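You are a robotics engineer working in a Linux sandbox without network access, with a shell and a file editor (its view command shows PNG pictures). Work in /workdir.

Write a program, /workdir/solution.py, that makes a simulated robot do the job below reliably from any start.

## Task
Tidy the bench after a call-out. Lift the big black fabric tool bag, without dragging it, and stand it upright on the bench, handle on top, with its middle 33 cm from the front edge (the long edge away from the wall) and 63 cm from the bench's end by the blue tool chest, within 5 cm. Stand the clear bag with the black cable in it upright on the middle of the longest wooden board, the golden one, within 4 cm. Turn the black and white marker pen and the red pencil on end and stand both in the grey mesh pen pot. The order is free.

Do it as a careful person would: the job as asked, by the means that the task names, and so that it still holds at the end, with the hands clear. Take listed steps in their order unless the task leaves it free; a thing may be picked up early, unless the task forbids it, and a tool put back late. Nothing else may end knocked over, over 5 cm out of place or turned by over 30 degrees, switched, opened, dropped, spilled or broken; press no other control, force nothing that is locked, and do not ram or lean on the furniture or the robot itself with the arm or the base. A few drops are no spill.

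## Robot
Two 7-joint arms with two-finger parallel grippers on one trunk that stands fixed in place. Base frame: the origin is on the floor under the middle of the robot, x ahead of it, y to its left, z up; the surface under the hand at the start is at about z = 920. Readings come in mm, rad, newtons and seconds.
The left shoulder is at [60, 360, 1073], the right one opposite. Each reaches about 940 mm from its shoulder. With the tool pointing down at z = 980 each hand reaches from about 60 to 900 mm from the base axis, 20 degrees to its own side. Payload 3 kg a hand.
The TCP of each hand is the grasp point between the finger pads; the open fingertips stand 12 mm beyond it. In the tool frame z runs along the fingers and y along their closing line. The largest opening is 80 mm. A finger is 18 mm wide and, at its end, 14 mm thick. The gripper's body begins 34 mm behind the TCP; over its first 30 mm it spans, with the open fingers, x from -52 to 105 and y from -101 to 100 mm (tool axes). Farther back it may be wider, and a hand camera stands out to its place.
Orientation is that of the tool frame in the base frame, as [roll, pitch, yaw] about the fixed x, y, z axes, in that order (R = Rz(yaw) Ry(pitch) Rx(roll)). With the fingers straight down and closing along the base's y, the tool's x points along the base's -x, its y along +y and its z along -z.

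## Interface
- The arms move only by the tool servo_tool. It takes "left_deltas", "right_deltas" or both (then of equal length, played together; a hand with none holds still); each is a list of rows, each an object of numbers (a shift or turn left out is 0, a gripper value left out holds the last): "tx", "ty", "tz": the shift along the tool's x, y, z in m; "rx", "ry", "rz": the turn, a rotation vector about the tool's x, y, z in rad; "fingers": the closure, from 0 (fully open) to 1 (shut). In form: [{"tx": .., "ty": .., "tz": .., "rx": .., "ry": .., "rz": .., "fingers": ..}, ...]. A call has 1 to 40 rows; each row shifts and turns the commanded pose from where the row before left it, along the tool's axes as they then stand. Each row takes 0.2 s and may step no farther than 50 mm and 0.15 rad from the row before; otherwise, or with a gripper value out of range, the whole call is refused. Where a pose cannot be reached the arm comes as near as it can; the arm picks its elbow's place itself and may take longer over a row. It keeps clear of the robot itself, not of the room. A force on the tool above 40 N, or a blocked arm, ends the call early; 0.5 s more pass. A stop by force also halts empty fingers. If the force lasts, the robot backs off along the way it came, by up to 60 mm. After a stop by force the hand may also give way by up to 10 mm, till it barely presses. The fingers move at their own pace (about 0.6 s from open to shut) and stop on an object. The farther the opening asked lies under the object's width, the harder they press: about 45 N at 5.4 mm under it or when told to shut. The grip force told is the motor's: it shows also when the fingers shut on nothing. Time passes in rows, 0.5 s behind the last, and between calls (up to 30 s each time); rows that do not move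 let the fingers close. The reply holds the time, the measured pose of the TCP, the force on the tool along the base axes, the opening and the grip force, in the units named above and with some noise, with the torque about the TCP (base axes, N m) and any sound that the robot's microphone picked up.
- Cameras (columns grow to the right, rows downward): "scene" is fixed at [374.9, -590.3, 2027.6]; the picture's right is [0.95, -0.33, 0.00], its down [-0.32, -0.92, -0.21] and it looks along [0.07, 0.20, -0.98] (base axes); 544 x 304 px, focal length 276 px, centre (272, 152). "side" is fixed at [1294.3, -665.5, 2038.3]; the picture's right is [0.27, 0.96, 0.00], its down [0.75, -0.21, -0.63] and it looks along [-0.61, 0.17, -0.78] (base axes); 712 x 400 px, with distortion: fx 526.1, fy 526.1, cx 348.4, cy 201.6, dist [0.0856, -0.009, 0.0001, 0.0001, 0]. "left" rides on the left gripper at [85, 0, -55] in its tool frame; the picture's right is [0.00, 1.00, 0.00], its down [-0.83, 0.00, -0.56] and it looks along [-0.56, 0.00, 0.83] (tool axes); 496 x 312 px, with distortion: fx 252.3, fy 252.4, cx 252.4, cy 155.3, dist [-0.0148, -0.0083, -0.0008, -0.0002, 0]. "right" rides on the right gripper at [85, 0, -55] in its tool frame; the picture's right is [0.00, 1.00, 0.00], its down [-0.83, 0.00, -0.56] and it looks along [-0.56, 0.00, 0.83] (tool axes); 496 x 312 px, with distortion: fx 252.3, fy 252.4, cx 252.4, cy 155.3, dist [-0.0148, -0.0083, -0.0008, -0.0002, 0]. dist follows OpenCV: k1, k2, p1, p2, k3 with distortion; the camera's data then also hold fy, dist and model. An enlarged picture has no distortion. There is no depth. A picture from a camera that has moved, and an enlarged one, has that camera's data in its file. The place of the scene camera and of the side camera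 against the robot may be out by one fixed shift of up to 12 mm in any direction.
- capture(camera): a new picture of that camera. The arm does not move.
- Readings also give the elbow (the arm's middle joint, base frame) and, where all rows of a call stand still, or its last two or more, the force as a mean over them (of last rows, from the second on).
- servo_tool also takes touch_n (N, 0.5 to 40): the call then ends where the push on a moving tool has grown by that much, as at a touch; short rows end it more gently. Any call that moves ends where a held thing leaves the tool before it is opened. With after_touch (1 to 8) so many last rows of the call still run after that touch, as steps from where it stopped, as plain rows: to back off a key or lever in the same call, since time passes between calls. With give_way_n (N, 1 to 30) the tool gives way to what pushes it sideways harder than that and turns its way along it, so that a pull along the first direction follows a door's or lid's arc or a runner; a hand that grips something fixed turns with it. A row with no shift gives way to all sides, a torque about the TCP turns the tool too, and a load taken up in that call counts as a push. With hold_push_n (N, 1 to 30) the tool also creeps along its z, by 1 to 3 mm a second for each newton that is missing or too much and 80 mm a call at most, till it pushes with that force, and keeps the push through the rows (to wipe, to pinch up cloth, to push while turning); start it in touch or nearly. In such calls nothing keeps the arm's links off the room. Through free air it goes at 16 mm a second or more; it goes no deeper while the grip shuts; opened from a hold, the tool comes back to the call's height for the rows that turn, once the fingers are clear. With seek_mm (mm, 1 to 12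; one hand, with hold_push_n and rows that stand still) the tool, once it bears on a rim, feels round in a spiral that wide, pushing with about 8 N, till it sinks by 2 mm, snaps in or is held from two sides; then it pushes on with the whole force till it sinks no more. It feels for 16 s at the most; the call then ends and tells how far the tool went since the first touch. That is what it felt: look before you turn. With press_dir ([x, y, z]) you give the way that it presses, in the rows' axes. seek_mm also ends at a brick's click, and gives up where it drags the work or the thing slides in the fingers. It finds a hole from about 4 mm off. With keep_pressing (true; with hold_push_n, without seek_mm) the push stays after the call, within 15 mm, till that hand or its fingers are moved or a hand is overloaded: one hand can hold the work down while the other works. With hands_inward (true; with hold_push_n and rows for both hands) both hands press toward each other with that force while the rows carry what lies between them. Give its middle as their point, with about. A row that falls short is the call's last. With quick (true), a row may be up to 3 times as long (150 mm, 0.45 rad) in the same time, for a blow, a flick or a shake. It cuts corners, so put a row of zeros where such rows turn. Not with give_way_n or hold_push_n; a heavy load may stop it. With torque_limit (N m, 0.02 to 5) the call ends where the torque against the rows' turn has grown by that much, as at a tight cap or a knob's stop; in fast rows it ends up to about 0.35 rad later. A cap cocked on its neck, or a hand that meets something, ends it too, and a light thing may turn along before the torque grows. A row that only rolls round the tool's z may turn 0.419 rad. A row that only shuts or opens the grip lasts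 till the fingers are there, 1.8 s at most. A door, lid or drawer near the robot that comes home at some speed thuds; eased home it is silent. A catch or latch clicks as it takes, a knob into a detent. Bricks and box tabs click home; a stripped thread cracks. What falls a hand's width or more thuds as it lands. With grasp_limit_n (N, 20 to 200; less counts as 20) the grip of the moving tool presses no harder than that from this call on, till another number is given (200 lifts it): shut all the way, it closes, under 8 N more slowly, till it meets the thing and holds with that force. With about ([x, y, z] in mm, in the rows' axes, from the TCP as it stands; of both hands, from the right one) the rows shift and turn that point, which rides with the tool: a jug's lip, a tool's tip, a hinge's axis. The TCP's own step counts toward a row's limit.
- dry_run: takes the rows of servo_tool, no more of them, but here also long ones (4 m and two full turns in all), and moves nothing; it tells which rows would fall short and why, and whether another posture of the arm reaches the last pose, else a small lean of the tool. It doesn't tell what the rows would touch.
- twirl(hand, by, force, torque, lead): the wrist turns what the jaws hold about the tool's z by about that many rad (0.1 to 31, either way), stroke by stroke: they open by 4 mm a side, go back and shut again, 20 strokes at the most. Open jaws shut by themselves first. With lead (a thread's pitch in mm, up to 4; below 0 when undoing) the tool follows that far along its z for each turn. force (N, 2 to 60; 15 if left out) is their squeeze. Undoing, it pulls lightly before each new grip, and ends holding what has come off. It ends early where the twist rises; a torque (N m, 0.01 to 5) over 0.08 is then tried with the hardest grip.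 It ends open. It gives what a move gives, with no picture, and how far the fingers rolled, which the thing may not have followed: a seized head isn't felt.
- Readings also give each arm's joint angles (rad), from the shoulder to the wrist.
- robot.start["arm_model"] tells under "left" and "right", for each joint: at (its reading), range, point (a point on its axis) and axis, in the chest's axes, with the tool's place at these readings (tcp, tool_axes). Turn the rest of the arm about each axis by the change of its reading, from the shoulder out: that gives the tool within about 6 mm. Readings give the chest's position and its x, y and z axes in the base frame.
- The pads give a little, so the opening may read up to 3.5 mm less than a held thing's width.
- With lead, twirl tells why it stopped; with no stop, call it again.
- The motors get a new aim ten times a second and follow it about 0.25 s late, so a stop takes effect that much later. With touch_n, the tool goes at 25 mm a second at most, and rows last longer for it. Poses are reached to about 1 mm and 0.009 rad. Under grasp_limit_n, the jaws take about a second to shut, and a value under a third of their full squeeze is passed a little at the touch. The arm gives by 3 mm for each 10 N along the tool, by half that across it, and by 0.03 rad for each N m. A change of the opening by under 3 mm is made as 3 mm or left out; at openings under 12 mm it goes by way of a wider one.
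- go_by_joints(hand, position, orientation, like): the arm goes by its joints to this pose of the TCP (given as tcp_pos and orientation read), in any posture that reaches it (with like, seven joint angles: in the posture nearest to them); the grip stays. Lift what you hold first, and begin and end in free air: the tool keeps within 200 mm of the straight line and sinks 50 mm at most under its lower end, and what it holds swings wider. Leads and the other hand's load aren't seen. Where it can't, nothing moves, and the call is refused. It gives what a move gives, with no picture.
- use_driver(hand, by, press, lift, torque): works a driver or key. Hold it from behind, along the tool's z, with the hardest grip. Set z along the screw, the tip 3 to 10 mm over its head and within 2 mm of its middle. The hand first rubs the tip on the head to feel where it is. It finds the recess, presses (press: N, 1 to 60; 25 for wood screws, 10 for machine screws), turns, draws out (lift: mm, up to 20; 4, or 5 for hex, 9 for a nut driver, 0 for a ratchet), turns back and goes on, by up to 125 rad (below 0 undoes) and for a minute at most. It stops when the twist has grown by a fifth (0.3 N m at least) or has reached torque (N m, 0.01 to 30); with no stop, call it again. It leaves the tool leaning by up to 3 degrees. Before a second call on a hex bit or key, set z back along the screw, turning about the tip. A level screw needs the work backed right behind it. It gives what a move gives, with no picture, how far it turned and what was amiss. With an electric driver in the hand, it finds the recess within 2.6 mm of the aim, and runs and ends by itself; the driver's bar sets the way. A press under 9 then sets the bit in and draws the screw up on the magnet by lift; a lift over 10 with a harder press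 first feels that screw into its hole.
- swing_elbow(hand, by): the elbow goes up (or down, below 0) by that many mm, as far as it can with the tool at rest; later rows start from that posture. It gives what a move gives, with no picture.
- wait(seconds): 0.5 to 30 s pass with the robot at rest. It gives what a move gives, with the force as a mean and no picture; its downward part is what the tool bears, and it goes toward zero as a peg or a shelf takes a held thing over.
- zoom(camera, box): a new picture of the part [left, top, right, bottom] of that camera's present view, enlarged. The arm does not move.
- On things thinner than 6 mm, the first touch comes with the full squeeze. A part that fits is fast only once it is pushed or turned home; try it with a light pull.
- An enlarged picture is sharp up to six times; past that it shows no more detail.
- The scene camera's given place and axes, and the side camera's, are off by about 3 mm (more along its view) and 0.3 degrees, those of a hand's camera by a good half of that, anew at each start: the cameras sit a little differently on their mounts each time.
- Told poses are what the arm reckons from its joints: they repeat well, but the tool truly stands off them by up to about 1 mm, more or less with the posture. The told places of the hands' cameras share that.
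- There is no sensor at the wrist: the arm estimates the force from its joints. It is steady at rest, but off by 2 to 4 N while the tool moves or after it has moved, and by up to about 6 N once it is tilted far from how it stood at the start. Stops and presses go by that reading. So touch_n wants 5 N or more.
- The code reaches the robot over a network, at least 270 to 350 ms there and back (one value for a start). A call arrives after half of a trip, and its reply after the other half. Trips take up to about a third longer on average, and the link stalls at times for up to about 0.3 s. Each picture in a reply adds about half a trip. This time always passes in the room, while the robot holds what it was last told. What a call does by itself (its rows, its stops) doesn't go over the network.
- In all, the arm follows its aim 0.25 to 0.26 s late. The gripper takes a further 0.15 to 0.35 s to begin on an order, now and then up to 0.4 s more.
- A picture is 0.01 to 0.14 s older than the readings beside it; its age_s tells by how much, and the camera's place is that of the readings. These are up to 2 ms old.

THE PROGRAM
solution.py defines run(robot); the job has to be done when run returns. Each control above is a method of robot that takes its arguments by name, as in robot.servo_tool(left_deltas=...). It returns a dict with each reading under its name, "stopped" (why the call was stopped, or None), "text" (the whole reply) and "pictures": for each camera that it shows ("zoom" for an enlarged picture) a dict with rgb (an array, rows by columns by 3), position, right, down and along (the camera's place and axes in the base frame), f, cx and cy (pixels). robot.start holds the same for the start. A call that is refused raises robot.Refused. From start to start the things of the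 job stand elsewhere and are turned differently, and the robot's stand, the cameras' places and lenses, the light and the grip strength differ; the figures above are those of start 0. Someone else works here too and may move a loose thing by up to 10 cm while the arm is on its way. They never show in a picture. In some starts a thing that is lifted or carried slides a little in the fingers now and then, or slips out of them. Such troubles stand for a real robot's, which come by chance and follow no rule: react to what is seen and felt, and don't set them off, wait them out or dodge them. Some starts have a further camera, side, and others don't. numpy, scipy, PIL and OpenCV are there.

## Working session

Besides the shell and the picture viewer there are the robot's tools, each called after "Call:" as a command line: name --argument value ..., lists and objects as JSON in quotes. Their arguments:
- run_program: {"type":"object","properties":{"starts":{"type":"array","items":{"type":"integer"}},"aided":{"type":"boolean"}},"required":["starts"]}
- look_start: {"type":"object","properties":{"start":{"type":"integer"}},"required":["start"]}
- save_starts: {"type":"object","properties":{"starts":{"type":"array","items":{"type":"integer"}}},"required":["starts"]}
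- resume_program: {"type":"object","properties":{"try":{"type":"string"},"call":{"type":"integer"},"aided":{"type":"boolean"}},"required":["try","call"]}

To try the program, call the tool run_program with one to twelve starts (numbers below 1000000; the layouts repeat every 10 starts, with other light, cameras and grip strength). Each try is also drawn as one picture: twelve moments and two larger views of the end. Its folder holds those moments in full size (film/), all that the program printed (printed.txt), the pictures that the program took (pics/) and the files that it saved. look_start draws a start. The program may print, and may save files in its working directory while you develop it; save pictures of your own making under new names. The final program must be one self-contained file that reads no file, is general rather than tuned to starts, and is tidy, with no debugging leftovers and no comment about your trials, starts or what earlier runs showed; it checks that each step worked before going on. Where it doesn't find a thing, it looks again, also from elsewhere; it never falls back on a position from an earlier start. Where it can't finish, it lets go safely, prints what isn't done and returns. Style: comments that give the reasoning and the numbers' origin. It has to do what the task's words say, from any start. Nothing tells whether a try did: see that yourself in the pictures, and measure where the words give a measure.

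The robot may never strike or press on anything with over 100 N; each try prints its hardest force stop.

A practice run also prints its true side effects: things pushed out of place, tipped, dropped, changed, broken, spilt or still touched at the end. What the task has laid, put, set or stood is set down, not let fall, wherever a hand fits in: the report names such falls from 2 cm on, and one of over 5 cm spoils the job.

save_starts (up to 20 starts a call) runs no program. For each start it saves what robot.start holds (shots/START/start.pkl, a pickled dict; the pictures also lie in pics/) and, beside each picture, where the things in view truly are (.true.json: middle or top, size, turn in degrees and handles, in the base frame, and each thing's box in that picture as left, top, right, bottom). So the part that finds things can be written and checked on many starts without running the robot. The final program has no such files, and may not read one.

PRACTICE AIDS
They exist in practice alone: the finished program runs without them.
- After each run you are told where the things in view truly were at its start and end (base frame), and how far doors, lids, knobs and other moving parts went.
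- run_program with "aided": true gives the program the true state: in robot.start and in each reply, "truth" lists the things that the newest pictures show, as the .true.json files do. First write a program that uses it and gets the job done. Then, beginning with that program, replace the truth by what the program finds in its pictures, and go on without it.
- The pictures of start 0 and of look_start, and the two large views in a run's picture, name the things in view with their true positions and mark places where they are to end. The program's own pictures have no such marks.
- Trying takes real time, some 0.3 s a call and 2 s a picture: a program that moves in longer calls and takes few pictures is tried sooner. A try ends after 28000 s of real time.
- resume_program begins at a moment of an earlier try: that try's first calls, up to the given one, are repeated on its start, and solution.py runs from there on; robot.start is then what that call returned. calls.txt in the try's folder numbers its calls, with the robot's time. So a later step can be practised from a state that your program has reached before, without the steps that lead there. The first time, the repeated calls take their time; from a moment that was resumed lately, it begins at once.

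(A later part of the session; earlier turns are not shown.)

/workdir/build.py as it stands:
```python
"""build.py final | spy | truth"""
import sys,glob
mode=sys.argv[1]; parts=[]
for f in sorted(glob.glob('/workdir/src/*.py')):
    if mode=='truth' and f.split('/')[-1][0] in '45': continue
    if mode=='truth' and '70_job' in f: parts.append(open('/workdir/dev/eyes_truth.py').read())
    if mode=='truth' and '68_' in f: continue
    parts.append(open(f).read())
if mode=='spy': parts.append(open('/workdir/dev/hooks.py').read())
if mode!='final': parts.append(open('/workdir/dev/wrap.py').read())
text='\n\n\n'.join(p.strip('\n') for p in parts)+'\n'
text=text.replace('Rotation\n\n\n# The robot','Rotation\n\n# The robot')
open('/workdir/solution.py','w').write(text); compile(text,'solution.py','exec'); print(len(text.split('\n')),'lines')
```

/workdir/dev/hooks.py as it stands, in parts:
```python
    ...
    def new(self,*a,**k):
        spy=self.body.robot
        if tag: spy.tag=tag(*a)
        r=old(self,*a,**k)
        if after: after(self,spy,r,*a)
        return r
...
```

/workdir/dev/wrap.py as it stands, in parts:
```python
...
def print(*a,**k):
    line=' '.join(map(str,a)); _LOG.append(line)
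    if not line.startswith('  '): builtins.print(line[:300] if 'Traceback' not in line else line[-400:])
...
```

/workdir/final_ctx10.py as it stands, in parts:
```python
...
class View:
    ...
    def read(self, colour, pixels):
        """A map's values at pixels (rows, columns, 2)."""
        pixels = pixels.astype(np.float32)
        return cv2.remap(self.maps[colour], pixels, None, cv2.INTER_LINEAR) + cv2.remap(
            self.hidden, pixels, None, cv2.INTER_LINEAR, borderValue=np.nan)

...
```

Call:
run_program --starts '[20310,31421,42532,53643,64754,75865,86976,97087,108198,219209]' --aided false

```text
start 20310: the program ran to its end; ended at 476 s after 221 calls; force stops 0; side effects: none; picture: runs/049_start20310/film.png
truly, at the start (base frame, mm): packed tool bag middle [466.0, -315.0, 1042.0], turned -93.0 degrees; bench wing top top [670.0, -170.0, 920.0], turned -90.0 degrees; bagged cable middle [534.0, -598.0, 1020.0], turned -64.0 degrees; oak sign board middle [740.0, -480.0, 929.0], turned -90.0 degrees; marker pen middle [249.0, -724.0, 929.0], turned 84.0 degrees; pen pot middle [493.0, -765.0, 969.0], turned -49.0 degrees; pencil middle [267.0, -497.0, 924.0], turned -64.0 degrees; sponge middle [525.0, 65.0, 936.0]; bench brush middle [635.0, 90.0, 959.0], turned -88.0 degrees; rubber stamp middle [500.0, 175.0, 959.0], turned -78.0 degrees
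truly, at the end (base frame, mm): packed tool bag middle [497.0, -178.0, 1042.0], turned -90.0 degrees; bench wing top top [670.0, -170.0, 920.0], turned -90.0 degrees; bagged cable middle [740.0, -481.0, 1038.0], turned -84.0 degrees; oak sign board middle [740.0, -480.0, 929.0], turned -90.0 degrees; marker pen middle [505.0, -774.0, 989.0], turned 148.0 degrees; pen pot middle [493.0, -765.0, 969.0], turned -49.0 degrees; pencil middle [511.0, -766.0, 997.0], turned -27.0 degrees
All is done.

start 31421: the program ran to its end; ended at 551 s after 247 calls; force stops 0; side effects: none; picture: runs/049_start31421/film.png
truly, at the start (base frame, mm): packed tool bag middle [497.0, 347.0, 1042.0], turned -93.0 degrees; bench wing top top [720.0, 480.0, 920.0], turned -90.0 degrees; bagged cable middle [621.0, 71.0, 1020.0], turned -178.0 degrees; oak sign board middle [790.0, 170.0, 929.0], turned -90.0 degrees; marker pen middle [405.0, -65.0, 929.0], turned -10.0 degrees; pen pot middle [443.0, 98.0, 969.0], turned -4.0 degrees; pencil middle [301.0, 418.0, 924.0], turned 72.0 degrees
truly, at the end (base frame, mm): packed tool bag middle [540.0, 463.0, 1042.0], turned -90.0 degrees; bench wing top top [720.0, 480.0, 920.0], turned -90.0 degrees; bagged cable middle [790.0, 169.0, 1038.0], turned -178.0 degrees; oak sign board middle [790.0, 170.0, 929.0], turned -90.0 degrees; marker pen middle [459.0, 102.0, 990.0], turned 33.0 degrees; pen pot middle [443.0, 98.0, 969.0], turned -4.0 degrees; pencil middle [452.0, 115.0, 997.0], turned -154.0 degrees
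truly, parts that move: spray bottle trigger turns from 0 (shut) to 20 (open) degrees: -0 at the start, -0 to -0 on the way, -0 at the end; letter c key slides from 0 (shut) to 2 (open) mm: -0 at the start, -0 to -0 on the way, -0 at the end
Trouble: the marker is no longer where it was seen
All is done.

start 42532: the program ran to its end; ended at 619 s after 293 calls; force stops 0; side effects: none; picture: runs/049_start42532/film.png
truly, at the start (base frame, mm): packed tool bag middle [489.0, 489.0, 1042.0], turned -45.0 degrees; bench wing top top [523.0, 778.0, 920.0], turned -45.0 degrees; bagged cable middle [615.0, 311.0, 1020.0], turned -82.0 degrees; oak sign board middle [792.0, 608.0, 929.0], turned -45.0 degrees; marker pen middle [526.0, 173.0, 929.0], turned -61.0 degrees; pen pot middle [694.0, 157.0, 969.0], turned 106.0 degrees; pencil middle [395.0, 294.0, 924.0], turned -82.0 degrees; sponge middle [255.0, 841.0, 936.0]
truly, at the end (base frame, mm): packed tool bag middle [407.0, 647.0, 1042.0], turned -45.0 degrees; bench wing top top [523.0, 778.0, 920.0], turned -45.0 degrees; bagged cable middle [792.0, 609.0, 1038.0], turned -39.0 degrees; oak sign board middle [792.0, 608.0, 929.0], turned -45.0 degrees; marker pen middle [701.0, 173.0, 989.0], turned -99.0 degrees; pen pot middle [694.0, 157.0, 969.0], turned 106.0 degrees; pencil middle [689.0, 140.0, 997.0], turned -82.0 degrees
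truly, parts that move: spray bottle trigger turns from 0 (shut) to 20 (open) degrees: -0 at the start, -0 to -0 on the way, -0 at the end
Trouble: it has slipped out of the fingers
Trouble: the marker is no longer where it was seen
All is done.

start 53643: the program ran to its end; ended at 564 s after 244 calls; force stops 0; side effects: none; picture: runs/049_start53643/film.png
truly, at the start (base frame, mm): packed tool bag middle [633.0, 506.0, 1042.0], turned 179.0 degrees; bench wing top top [820.0, 680.0, 920.0], turned -90.0 degrees; bagged cable middle [700.0, 294.0, 1020.0], turned 179.0 degrees; oak sign board middle [890.0, 370.0, 929.0], turned -90.0 degrees; marker pen middle [379.0, 126.0, 929.0], turned -143.0 degrees; pen pot middle [503.0, 193.0, 969.0], turned -90.0 degrees; pencil middle [365.0, 440.0, 924.0], turned 67.0 degrees
truly, at the end (base frame, mm): packed tool bag middle [649.0, 664.0, 1042.0], turned 180.0 degrees; bench wing top top [820.0, 680.0, 920.0], turned -90.0 degrees; bagged cable middle [891.0, 371.0, 1038.0], turned 179.0 degrees; oak sign board middle [890.0, 370.0, 929.0], turned -90.0 degrees; marker pen middle [489.0, 202.0, 990.0], turned 146.0 degrees; pen pot middle [503.0, 193.0, 969.0], turned -90.0 degrees; pencil middle [497.0, 209.0, 995.0], turned -43.0 degrees
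truly, parts that move: spray bottle trigger turns from 0 (shut) to 20 (open) degrees: -0 at the start, -0 to -0 on the way, -0 at the end
All is done.

start 64754: the program ran to its end; ended at 620 s after 281 calls; force stops 0; side effects: none; picture: runs/049_start64754/film.png
truly, at the start (base frame, mm): packed tool bag middle [626.0, 311.0, 1042.0], turned -86.0 degrees; bench wing top top [820.0, 480.0, 920.0], turned -90.0 degrees; bagged cable middle [549.0, -110.0, 1020.0], turned -3.0 degrees; oak sign board middle [806.0, 55.0, 929.0], turned -6.0 degrees; marker pen middle [386.0, -67.0, 929.0], turned -78.0 degrees; pen pot middle [456.0, 67.0, 969.0], turned -107.0 degrees; pencil middle [390.0, 238.0, 924.0], turned -124.0 degrees
truly, at the end (base frame, mm): packed tool bag middle [651.0, 469.0, 1042.0], turned -89.0 degrees; bench wing top top [820.0, 480.0, 920.0], turned -90.0 degrees; bagged cable middle [809.0, 56.0, 1038.0], turned -3.0 degrees; oak sign board middle [806.0, 55.0, 929.0], turned -6.0 degrees; marker pen middle [472.0, 76.0, 990.0], turned 14.0 degrees; pen pot middle [456.0, 67.0, 969.0], turned -107.0 degrees; pencil middle [441.0, 59.0, 995.0], turned 2.0 degrees
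truly, parts that move: spray bottle trigger turns from 0 (shut) to 20 (open) degrees: -0 at the start, -0 to -0 on the way, -0 at the end
Trouble: the marker is no longer where it was seen
All is done.

start 75865: the program ran to its end; ended at 582 s after 257 calls; force stops 0; side effects: none; picture: runs/049_start75865/film.png
truly, at the start (base frame, mm): packed tool bag middle [541.0, 50.0, 1042.0], turned -90.0 degrees; bench wing top top [770.0, 230.0, 920.0], turned -90.0 degrees; bagged cable middle [631.0, -308.0, 1020.0], turned 2.0 degrees; oak sign board middle [840.0, -80.0, 929.0], turned -90.0 degrees; marker pen middle [358.0, -84.0, 929.0], turned 67.0 degrees; pen pot middle [526.0, -169.0, 969.0], turned 142.0 degrees; pencil middle [371.0, 242.0, 924.0], turned 179.0 degrees; bench brush middle [735.0, 490.0, 959.0], turned -88.0 degrees; maple plaque middle [840.0, 230.0, 929.0], turned -90.0 degrees; sponge middle [625.0, 465.0, 936.0]; oil bottle cap middle [1020.0, 370.0, 1083.0], turned -90.0 degrees
truly, at the end (base frame, mm): packed tool bag middle [597.0, 217.0, 1042.0], turned -90.0 degrees; bench wing top top [770.0, 230.0, 920.0], turned -90.0 degrees; bagged cable middle [839.0, -85.0, 1038.0], turned -138.0 degrees; oak sign board middle [840.0, -80.0, 929.0], turned -90.0 degrees; marker pen middle [521.0, -150.0, 990.0], turned -62.0 degrees; pen pot middle [526.0, -169.0, 969.0], turned 142.0 degrees; pencil middle [509.0, -160.0, 997.0], turned 118.0 degrees
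truly, parts that move: letter c key slides from 0 (shut) to 2 (open) mm: -0 at the start, -0 to -0 on the way, -0 at the end; spray bottle trigger turns from 0 (shut) to 20 (open) degrees: -0 at the start, -0 to -0 on the way, -0 at the end
All is done.

start 86976: the program ran to its end; ended at 613 s after 271 calls; force stops 0; side effects: none; picture: runs/049_start86976/film.png
truly, at the start (base frame, mm): packed tool bag middle [502.0, 155.0, 1042.0], turned -94.0 degrees; bench wing top top [720.0, 380.0, 920.0], turned -90.0 degrees; bagged cable middle [597.0, -109.0, 1020.0], turned -104.0 degrees; oak sign board middle [834.0, 100.0, 929.0], turned -85.0 degrees; marker pen middle [283.0, -219.0, 929.0], turned -22.0 degrees; pen pot middle [358.0, -103.0, 969.0], turned 146.0 degrees; pencil middle [307.0, 189.0, 924.0], turned 70.0 degrees; bench brush middle [685.0, 640.0, 959.0], turned -88.0 degrees; sponge middle [575.0, 615.0, 936.0]; maple plaque middle [790.0, 380.0, 929.0], turned -90.0 degrees
truly, at the end (base frame, mm): packed tool bag middle [547.0, 368.0, 1042.0], turned -90.0 degrees; bench wing top top [720.0, 380.0, 920.0], turned -90.0 degrees; bagged cable middle [833.0, 100.0, 1038.0], turned -23.0 degrees; oak sign board middle [834.0, 100.0, 929.0], turned -85.0 degrees; marker pen middle [339.0, -114.0, 991.0], turned 17.0 degrees; pen pot middle [358.0, -103.0, 969.0], turned 146.0 degrees; pencil middle [365.0, -116.0, 994.0], turned 116.0 degrees
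truly, parts that move: spray bottle trigger turns from 0 (shut) to 20 (open) degrees: -0 at the start, -0 to -0 on the way, -0 at the end
Trouble: the hand does not get down to the marker
Trouble: it has slipped out of the fingers
All is done.

start 97087: the program ran to its end; ended at 680 s after 314 calls; force stops 0; side effects: none; picture: runs/049_start97087/film.png
truly, at the start (base frame, mm): packed tool bag middle [513.0, -290.0, 1042.0], turned -86.0 degrees; bench wing top top [670.0, -70.0, 920.0], turned -90.0 degrees; bagged cable middle [570.0, -584.0, 1020.0], turned -161.0 degrees; oak sign board middle [740.0, -380.0, 929.0], turned -90.0 degrees; marker pen middle [234.0, -655.0, 929.0], turned 7.0 degrees; pen pot middle [224.0, -559.0, 969.0], turned 155.0 degrees; pencil middle [308.0, -414.0, 924.0], turned -121.0 degrees; spare collet middle [660.0, -630.0, 929.0], turned -90.0 degrees
truly, at the end (base frame, mm): packed tool bag middle [496.0, -84.0, 1042.0], turned -89.0 degrees; bench wing top top [670.0, -70.0, 920.0], turned -90.0 degrees; bagged cable middle [741.0, -378.0, 1038.0], turned -71.0 degrees; oak sign board middle [740.0, -380.0, 929.0], turned -90.0 degrees; marker pen middle [225.0, -544.0, 990.0], turned 85.0 degrees; pen pot middle [224.0, -559.0, 969.0], turned 155.0 degrees; pencil middle [236.0, -545.0, 996.0], turned -98.0 degrees
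truly, parts that move: spray bottle trigger turns from 0 (shut) to 20 (open) degrees: -0 at the start, -0 to -0 on the way, -0 at the end
Trouble: it has slipped out of the fingers
Trouble: no way to handle the pencil was found
Trouble: it has slipped out of the fingers
All is done.

start 108198: the program ran to its end; ended at 581 s after 261 calls; force stops 0; side effects: none; picture: runs/049_start108198/film.png
truly, at the start (base frame, mm): packed tool bag middle [647.0, 163.0, 1042.0], turned -94.0 degrees; bench wing top top [820.0, 280.0, 920.0], turned -90.0 degrees; bagged cable middle [595.0, -313.0, 1020.0], turned -129.0 degrees; oak sign board middle [890.0, -30.0, 929.0], turned -90.0 degrees; marker pen middle [406.0, -163.0, 929.0], turned 166.0 degrees; pen pot middle [583.0, -57.0, 969.0], turned 43.0 degrees; pencil middle [390.0, 307.0, 924.0], turned -129.0 degrees
truly, at the end (base frame, mm): packed tool bag middle [647.0, 269.0, 1042.0], turned -90.0 degrees; bench wing top top [820.0, 280.0, 920.0], turned -90.0 degrees; bagged cable middle [878.0, -35.0, 1038.0], turned -149.0 degrees; oak sign board middle [890.0, -30.0, 929.0], turned -90.0 degrees; marker pen middle [587.0, -74.0, 990.0], turned -62.0 degrees; pen pot middle [583.0, -57.0, 969.0], turned 43.0 degrees; pencil middle [567.0, -51.0, 996.0], turned 171.0 degrees
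truly, parts that move: spray bottle trigger turns from 0 (shut) to 20 (open) degrees: -0 at the start, -0 to -0 on the way, -0 at the end
All is done.

start 219209: the program ran to its end; ended at 576 s after 259 calls; force stops 0; side effects: none; picture: runs/049_start219209/film.png
truly, at the start (base frame, mm): packed tool bag middle [508.0, 127.0, 1042.0], turned 87.0 degrees; bench wing top top [720.0, 280.0, 920.0], turned -90.0 degrees; bagged cable middle [607.0, -282.0, 1020.0], turned 119.0 degrees; oak sign board middle [778.0, -40.0, 929.0], turned -101.0 degrees; marker pen middle [275.0, -254.0, 929.0], turned 134.0 degrees; pen pot middle [414.0, -148.0, 969.0], turned 116.0 degrees; pencil middle [276.0, -6.0, 924.0], turned -58.0 degrees; spare collet middle [710.0, -280.0, 929.0], turned -90.0 degrees; maple plaque middle [790.0, 280.0, 929.0], turned -90.0 degrees; straight router bit middle [790.0, -275.0, 955.0], turned -90.0 degrees; v groove router bit middle [820.0, -275.0, 953.0], turned -90.0 degrees
truly, at the end (base frame, mm): packed tool bag middle [552.0, 265.0, 1042.0], turned 90.0 degrees; bench wing top top [720.0, 280.0, 920.0], turned -90.0 degrees; bagged cable middle [777.0, -37.0, 1038.0], turned -161.0 degrees; oak sign board middle [778.0, -40.0, 929.0], turned -101.0 degrees; marker pen middle [429.0, -158.0, 990.0], turned 151.0 degrees; pen pot middle [414.0, -148.0, 969.0], turned 116.0 degrees; pencil middle [398.0, -146.0, 995.0], turned 16.0 degrees
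truly, parts that move: spray bottle trigger turns from 0 (shut) to 20 (open) degrees: -0 at the start, -0 to -0 on the way, -0 at the end; letter c key slides from 0 (shut) to 2 (open) mm: -0 at the start, -0 to -0 on the way, -0 at the end; escape key slides from 0 (shut) to 2 (open) mm: -0 at the start, -0 to -0 on the way, -0 at the end; laptop lid turns from 0 (shut) to 135 (open) degrees: 115.1 at the start, 115.1 to 115.1 on the way, 115.1 at the end
All is done.
```

```bash
cd /workdir && python - <<'E'
import numpy as np, glob, collections
R={20310:((497,-178),(670,-170),-90,(740,-481),(740,-480),(493,-765),(505,-774),(511,-766)),
31421:((540,463),(720,480),-90,(790,169),(790,170),(443,98),(459,102),(452,115)),
42532:((407,647),(523,778),-45,(792,609),(792,608),(694,157),(701,173),(689,140)),
53643:((649,664),(820,680),-90,(891,371),(890,370),(503,193),(489,202),(497,209)),
64754:((651,469),(820,480),-90,(809,56),(806,55),(456,67),(472,76),(441,59)),
75865:((597,217),(770,230),-90,(839,-85),(840,-80),(526,-169),(521,-150),(509,-160)),
86976:((547,368),(720,380),-90,(833,100),(834,100),(358,-103),(339,-114),(365,-116)),
97087:((496,-84),(670,-70),-90,(741,-378),(740,-380),(224,-559),(225,-544),(236,-545)),
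108198:((647,269),(820,280),-90,(878,-35),(890,-30),(583,-57),(587,-74),(567,-51)),
219209:((552,265),(720,280),-90,(777,-37),(778,-40),(414,-148),(429,-158),(398,-146))}
for s,(b,w,yaw,p,bo,pot,m,pe) in R.items():
    a=np.radians(yaw+90); inward=np.array([np.cos(a),np.sin(a)])
    g=np.array(w)-155*inward
    d=lambda a,b: round(float(np.linalg.norm(np.subtract(a,b))))
    print(s,'bag',d(b,g),'pouch',d(p,bo),'marker',d(m,pot),'pencil',d(pe,pot))
n=collections.Counter(); t=collections.Counter()
for r in glob.glob('runs/038_*')+glob.glob('runs/044_*')+glob.glob('runs/049_*'):
    L=[l.strip()[:48] for l in open(r+'/printed.txt') if l.strip()]
    n.update(L); t.update(set(L))
for k in n: print(n[k],'times in',t[k],'tries:',k)
E
awk 'NR>=120 && NR<=200' runs/049_start86976/calls.txt | awk '{printf "%s %s %s | ", $1,$2,$4}'; ls runs/049_start86976/pics | grep png | tail -42 | tr '\n' ' '
```

```text
20310 bag 20 pouch 1 marker 15 pencil 18
31421 bag 30 pouch 1 marker 16 pencil 19
42532 bag 22 pouch 1 marker 17 pencil 18
53643 bag 23 pouch 1 marker 17 pencil 17
64754 bag 18 pouch 3 marker 18 pencil 17
75865 bag 22 pouch 5 marker 20 pencil 19
86976 bag 22 pouch 1 marker 22 pencil 15
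97087 bag 24 pouch 2 marker 15 pencil 18
108198 bag 21 pouch 13 marker 17 pencil 17
219209 bag 20 pouch 3 marker 18 pencil 16
30 times in 30 tries: All is done.
7 times in 7 tries: Trouble: the marker is no longer where it was se
15 times in 12 tries: Trouble: it has slipped out of the fingers
4 times in 4 tries: Trouble: no way to handle the pencil was found
1 times in 1 tries: Trouble: stopped in row 16 (left hand): the forc
1 times in 1 tries: Trouble: the bag is no longer where it was seen
1 times in 1 tries: Trouble: the pencil is no longer where it was se
1 times in 1 tries: Trouble: the hand does not get down to the marke
120 298.3 go_by_joints | 121 300.1 go_by_joints | 122 300.4 capture | 123 303.4 go_by_joints | 124 305.6 go_by_joints | 125 308.0 go_by_joints | 126 308.3 capture | 127 310.8 go_by_joints | 128 311.2 capture | 129 313.8 go_by_joints | 130 315.6 go_by_joints | 131 315.9 capture | 132 319.9 go_by_joints | 133 322.8 go_by_joints | 134 325.0 go_by_joints | 135 325.3 capture | 136 334.5 go_by_joints | 137 337.3 go_by_joints | 138 340.1 go_by_joints | 139 342.9 go_by_joints | 140 345.6 go_by_joints | 141 347.8 go_by_joints | 142 348.2 dry_run | 143 349.2 servo_tool | 144 351.6 servo_tool | 145 352.0 capture | 146 358.5 servo_tool | 147 359.6 servo_tool | 148 362.0 servo_tool | 149 364.6 servo_tool | 150 366.1 servo_tool | 151 367.7 go_by_joints | 152 370.1 go_by_joints | 153 370.5 capture | 154 374.1 go_by_joints | 155 374.4 capture | 156 376.6 go_by_joints | 157 376.9 capture | 158 382.5 go_by_joints | 159 384.3 go_by_joints | 160 384.6 dry_run | 161 385.7 servo_tool | 162 387.9 servo_tool | 163 388.3 capture | 164 396.2 servo_tool | 165 396.6 capture | 166 402.9 servo_tool | 167 404.9 servo_tool | 168 408.4 servo_tool | 169 411.1 go_by_joints | 170 411.5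 dry_run | 171 412.5 servo_tool | 172 412.8 capture | 173 416.4 servo_tool | 174 420.8 servo_tool | 175 421.2 capture | 176 424.2 servo_tool | 177 426.8 go_by_joints | 178 427.1 dry_run | 179 428.2 servo_tool | 180 428.5 capture | 181 431.9 servo_tool | 182 433.8 servo_tool | 183 435.4 servo_tool | 184 437.6 servo_tool | 185 439.7 servo_tool | 186 441.1 servo_tool | 187 443.5 go_by_joints | 188 443.9 capture | 189 446.9 go_by_joints | 190 447.2 capture | 191 449.9 go_by_joints | 192 450.2 capture | 193 455.6 go_by_joints | 194 455.9 capture | 195 458.3 go_by_joints | 196 460.1 go_by_joints | 197 460.4 capture | 198 466.1 go_by_joints | 199 466.4 capture | 200 469.4 go_by_joints | 124_left.png 126_left.png 140_left.png 148_left.png 152_left.png 154_left.png 158_left.png 162_right.png 173_left.png 182_left.png 184_left.png 186_left.png 193_left.png 195_left.png 203_left.png 206_left.png 212_left.png 220_left.png 223_left.png 225_left.png 227_left.png 230_left.png 232_left.png 234_left.png 242_left.png 244_left.png 253_left.png 256_left.png 267_left.png 269_left.png 272_left.png 275_left.png 278_left.png 280_left.png 285_left.png 287_left.png 290_left.png 296_left.png 299_left.png 302_left.png 304_left.png 307_left.png 
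```

View /workdir/runs/049_start86976/film.png

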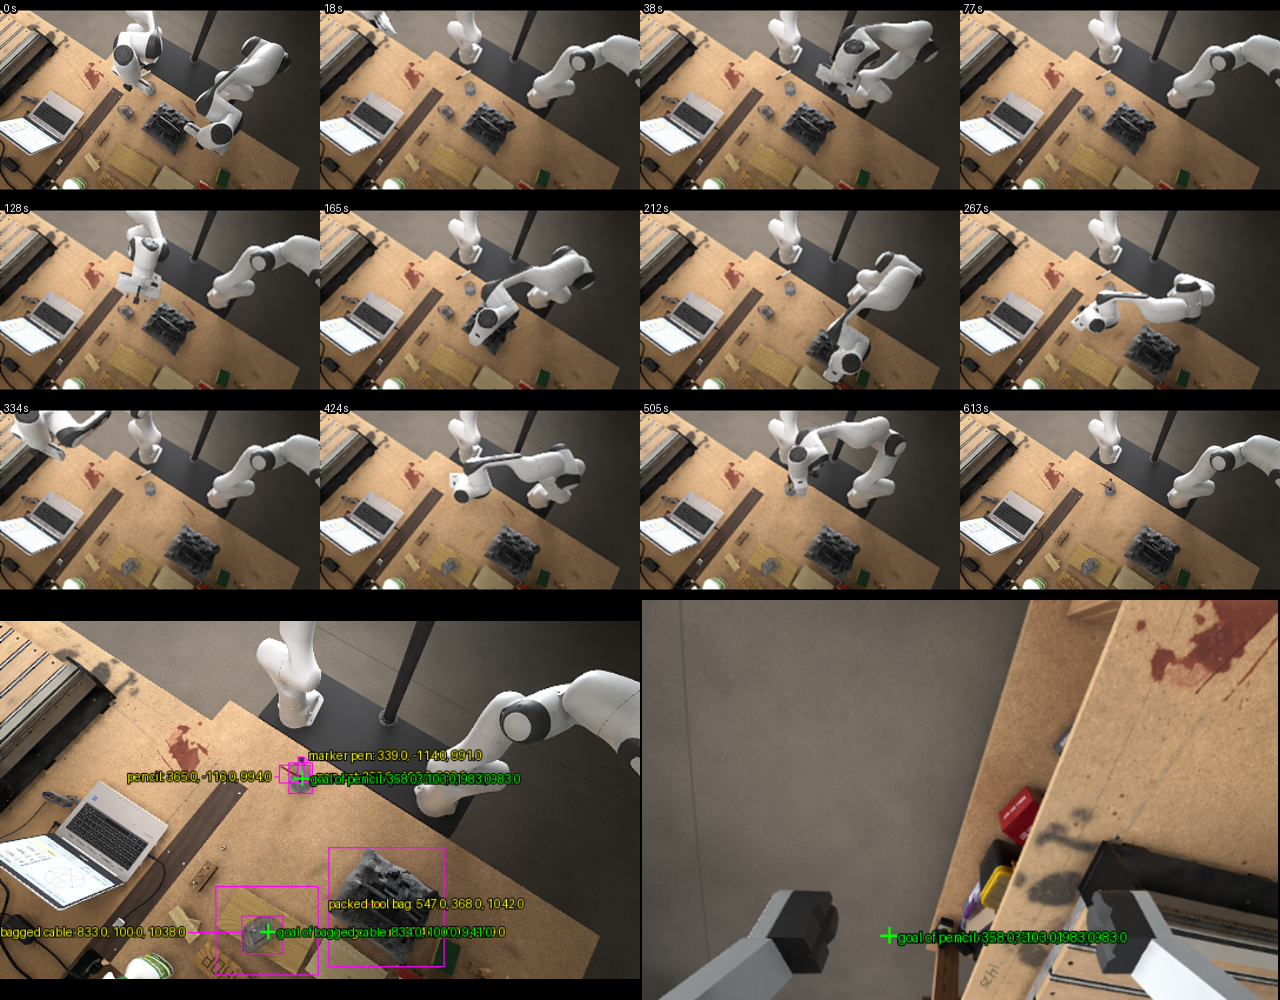

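```bash
cd /workdir && cat > solution.py <<'E'
import numpy as np
def run(robot):
    s=robot.start
    print({k:v for k,v in s.items() if k.startswith(('left','right_tcp','right_elbow')) or k=='stopped'})
    r=robot.capture(camera='left'); robot.capture(camera='scene')
    t=r.get('truth') or []; t=t['things'] if isinstance(t,dict) else t
    for k in t:
        if any(w in k['name'] for w in ('pen',)): print({a:b for a,b in k.items() if a!='box'})
E
```

```text
(no output)
```

Call:
resume_program --try "049_start86976" --call 146 --aided true

```text
start 86976: the program ran to its end; ended at 360 s after 2 calls; force stops 0; side effects: none; picture: runs/050_start86976/film.png
truly, at the start (base frame, mm): packed tool bag middle [502.0, 155.0, 1042.0], turned -94.0 degrees; bench wing top top [720.0, 380.0, 920.0], turned -90.0 degrees; bagged cable middle [597.0, -109.0, 1020.0], turned -104.0 degrees; oak sign board middle [834.0, 100.0, 929.0], turned -85.0 degrees; marker pen middle [283.0, -219.0, 929.0], turned -22.0 degrees; pen pot middle [358.0, -103.0, 969.0], turned 146.0 degrees; pencil middle [307.0, 189.0, 924.0], turned 70.0 degrees; bench brush middle [685.0, 640.0, 959.0], turned -88.0 degrees; sponge middle [575.0, 615.0, 936.0]; maple plaque middle [790.0, 380.0, 929.0], turned -90.0 degrees
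truly, at the end (base frame, mm): packed tool bag middle [547.0, 368.0, 1042.0], turned -90.0 degrees; bench wing top top [720.0, 380.0, 920.0], turned -90.0 degrees; bagged cable middle [833.0, 100.0, 1038.0], turned -23.0 degrees; oak sign board middle [834.0, 100.0, 929.0], turned -85.0 degrees; marker pen middle [283.0, -219.0, 929.0], turned -22.0 degrees; pen pot middle [358.0, -103.0, 969.0], turned 146.0 degrees; pencil middle [307.0, 189.0, 924.0], turned 70.0 degrees
truly, parts that move: spray bottle trigger turns from 0 (shut) to 20 (open) degrees: -0 at the start, -0 to -0 on the way, -0 at the end
{'stopped': None, 'left_tcp_pos': [237.3, -199.4, 1012.3], 'left_orientation': [-3.137, -0.613, -0.394], 'left_force': [3.5, -1.3, 0.6], 'left_wrist_torque': [0.06, 0.27, 0.07], 'left_width': 44.1, 'left_gripper_force': 0.0, 'left_joint angles': [0.871, 0.091, 0.473, 2.222, -0.934, 0.677, -1.494], 'left_elbow': [97.0, 258.2, 1380.9], 'left hand out of reach, approached as far as the arm can': 'row 6 (row 6: the arm would meet the other arm; short by 13.0 mm and 0.0 rad)', 'right_tcp_pos': [165.1, -744.2, 1380.8], 'right_elbow': [-32.3, -421.0, 1379.9], "left joints allow a turn about the tool's z of": [0.0, -2.269]}
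{'name': 'marker pen', 'centre': [283.0, -219.0, 929.0], 'size': [135.0, 20.0, 18.0], 'yaw': -22.0, 'tilt': 0, 'foot_top_z': [920.0, 938.0]}
{'name': 'pen pot', 'centre': [358.0, -103.0, 969.0], 'size': [80.0, 80.0, 98.0], 'yaw': 146.0, 'tilt': 0, 'foot_top_z': [920.0, 1018.0]}
{'name': 'pencil', 'centre': [307.0, 189.0, 924.0], 'size': [172.0, 8.0, 8.0], 'yaw': 70.0, 'tilt': 0, 'foot_top_z': [920.0, 928.0]}
```

```bash
cd /workdir && python build.py final && cmp solution.py runs/049_start86976/solution.py && echo same; ls runs/050_start86976/pics | tail -8; python - <<'E'
from PIL import Image
import glob
f=['runs/049_start86976/pics/173_left.png']+sorted(glob.glob('runs/050_start86976/pics/*.png'))[-2:]
print(f)
im=Image.new('RGB',(1540,312))
x=0
for k in f:
    t=Image.open(k).convert('RGB'); im.paste(t,(x,0)); x+=t.width
im.save('v/s86976.png')
E
```

```text
1892 lines
same
177_left.json
177_left.png
178_scene.json
178_scene.png
['runs/049_start86976/pics/173_left.png', 'runs/050_start86976/pics/177_left.png', 'runs/050_start86976/pics/178_scene.png']
```

View /workdir/v/s86976.png

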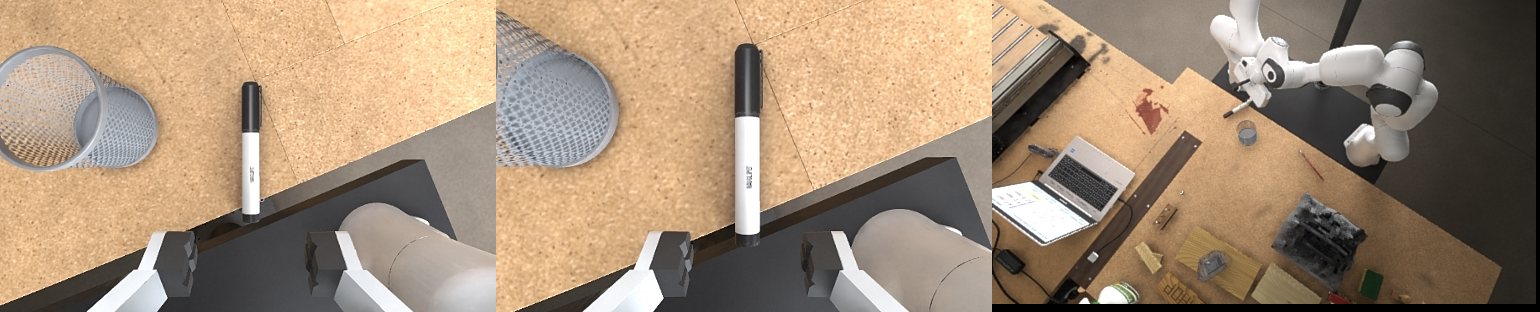

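```bash
cd /workdir && for r in runs/038_* runs/044_* runs/049_*; do cmp -s solution.py $r/solution.py || echo "differs: $r"; done; python -c "import ast;ast.parse(open('solution.py').read());print('ok')"; tail -9 solution.py
```

```text
ok

def run(robot):
    job = Job(robot)
    try:
        job.work()
    except Caught as trouble:
        print(f"Stopped: {trouble}")
    undone = job.undone()
    print(f"Not done: {', '.join(undone)}" if undone else "All is done.")
```

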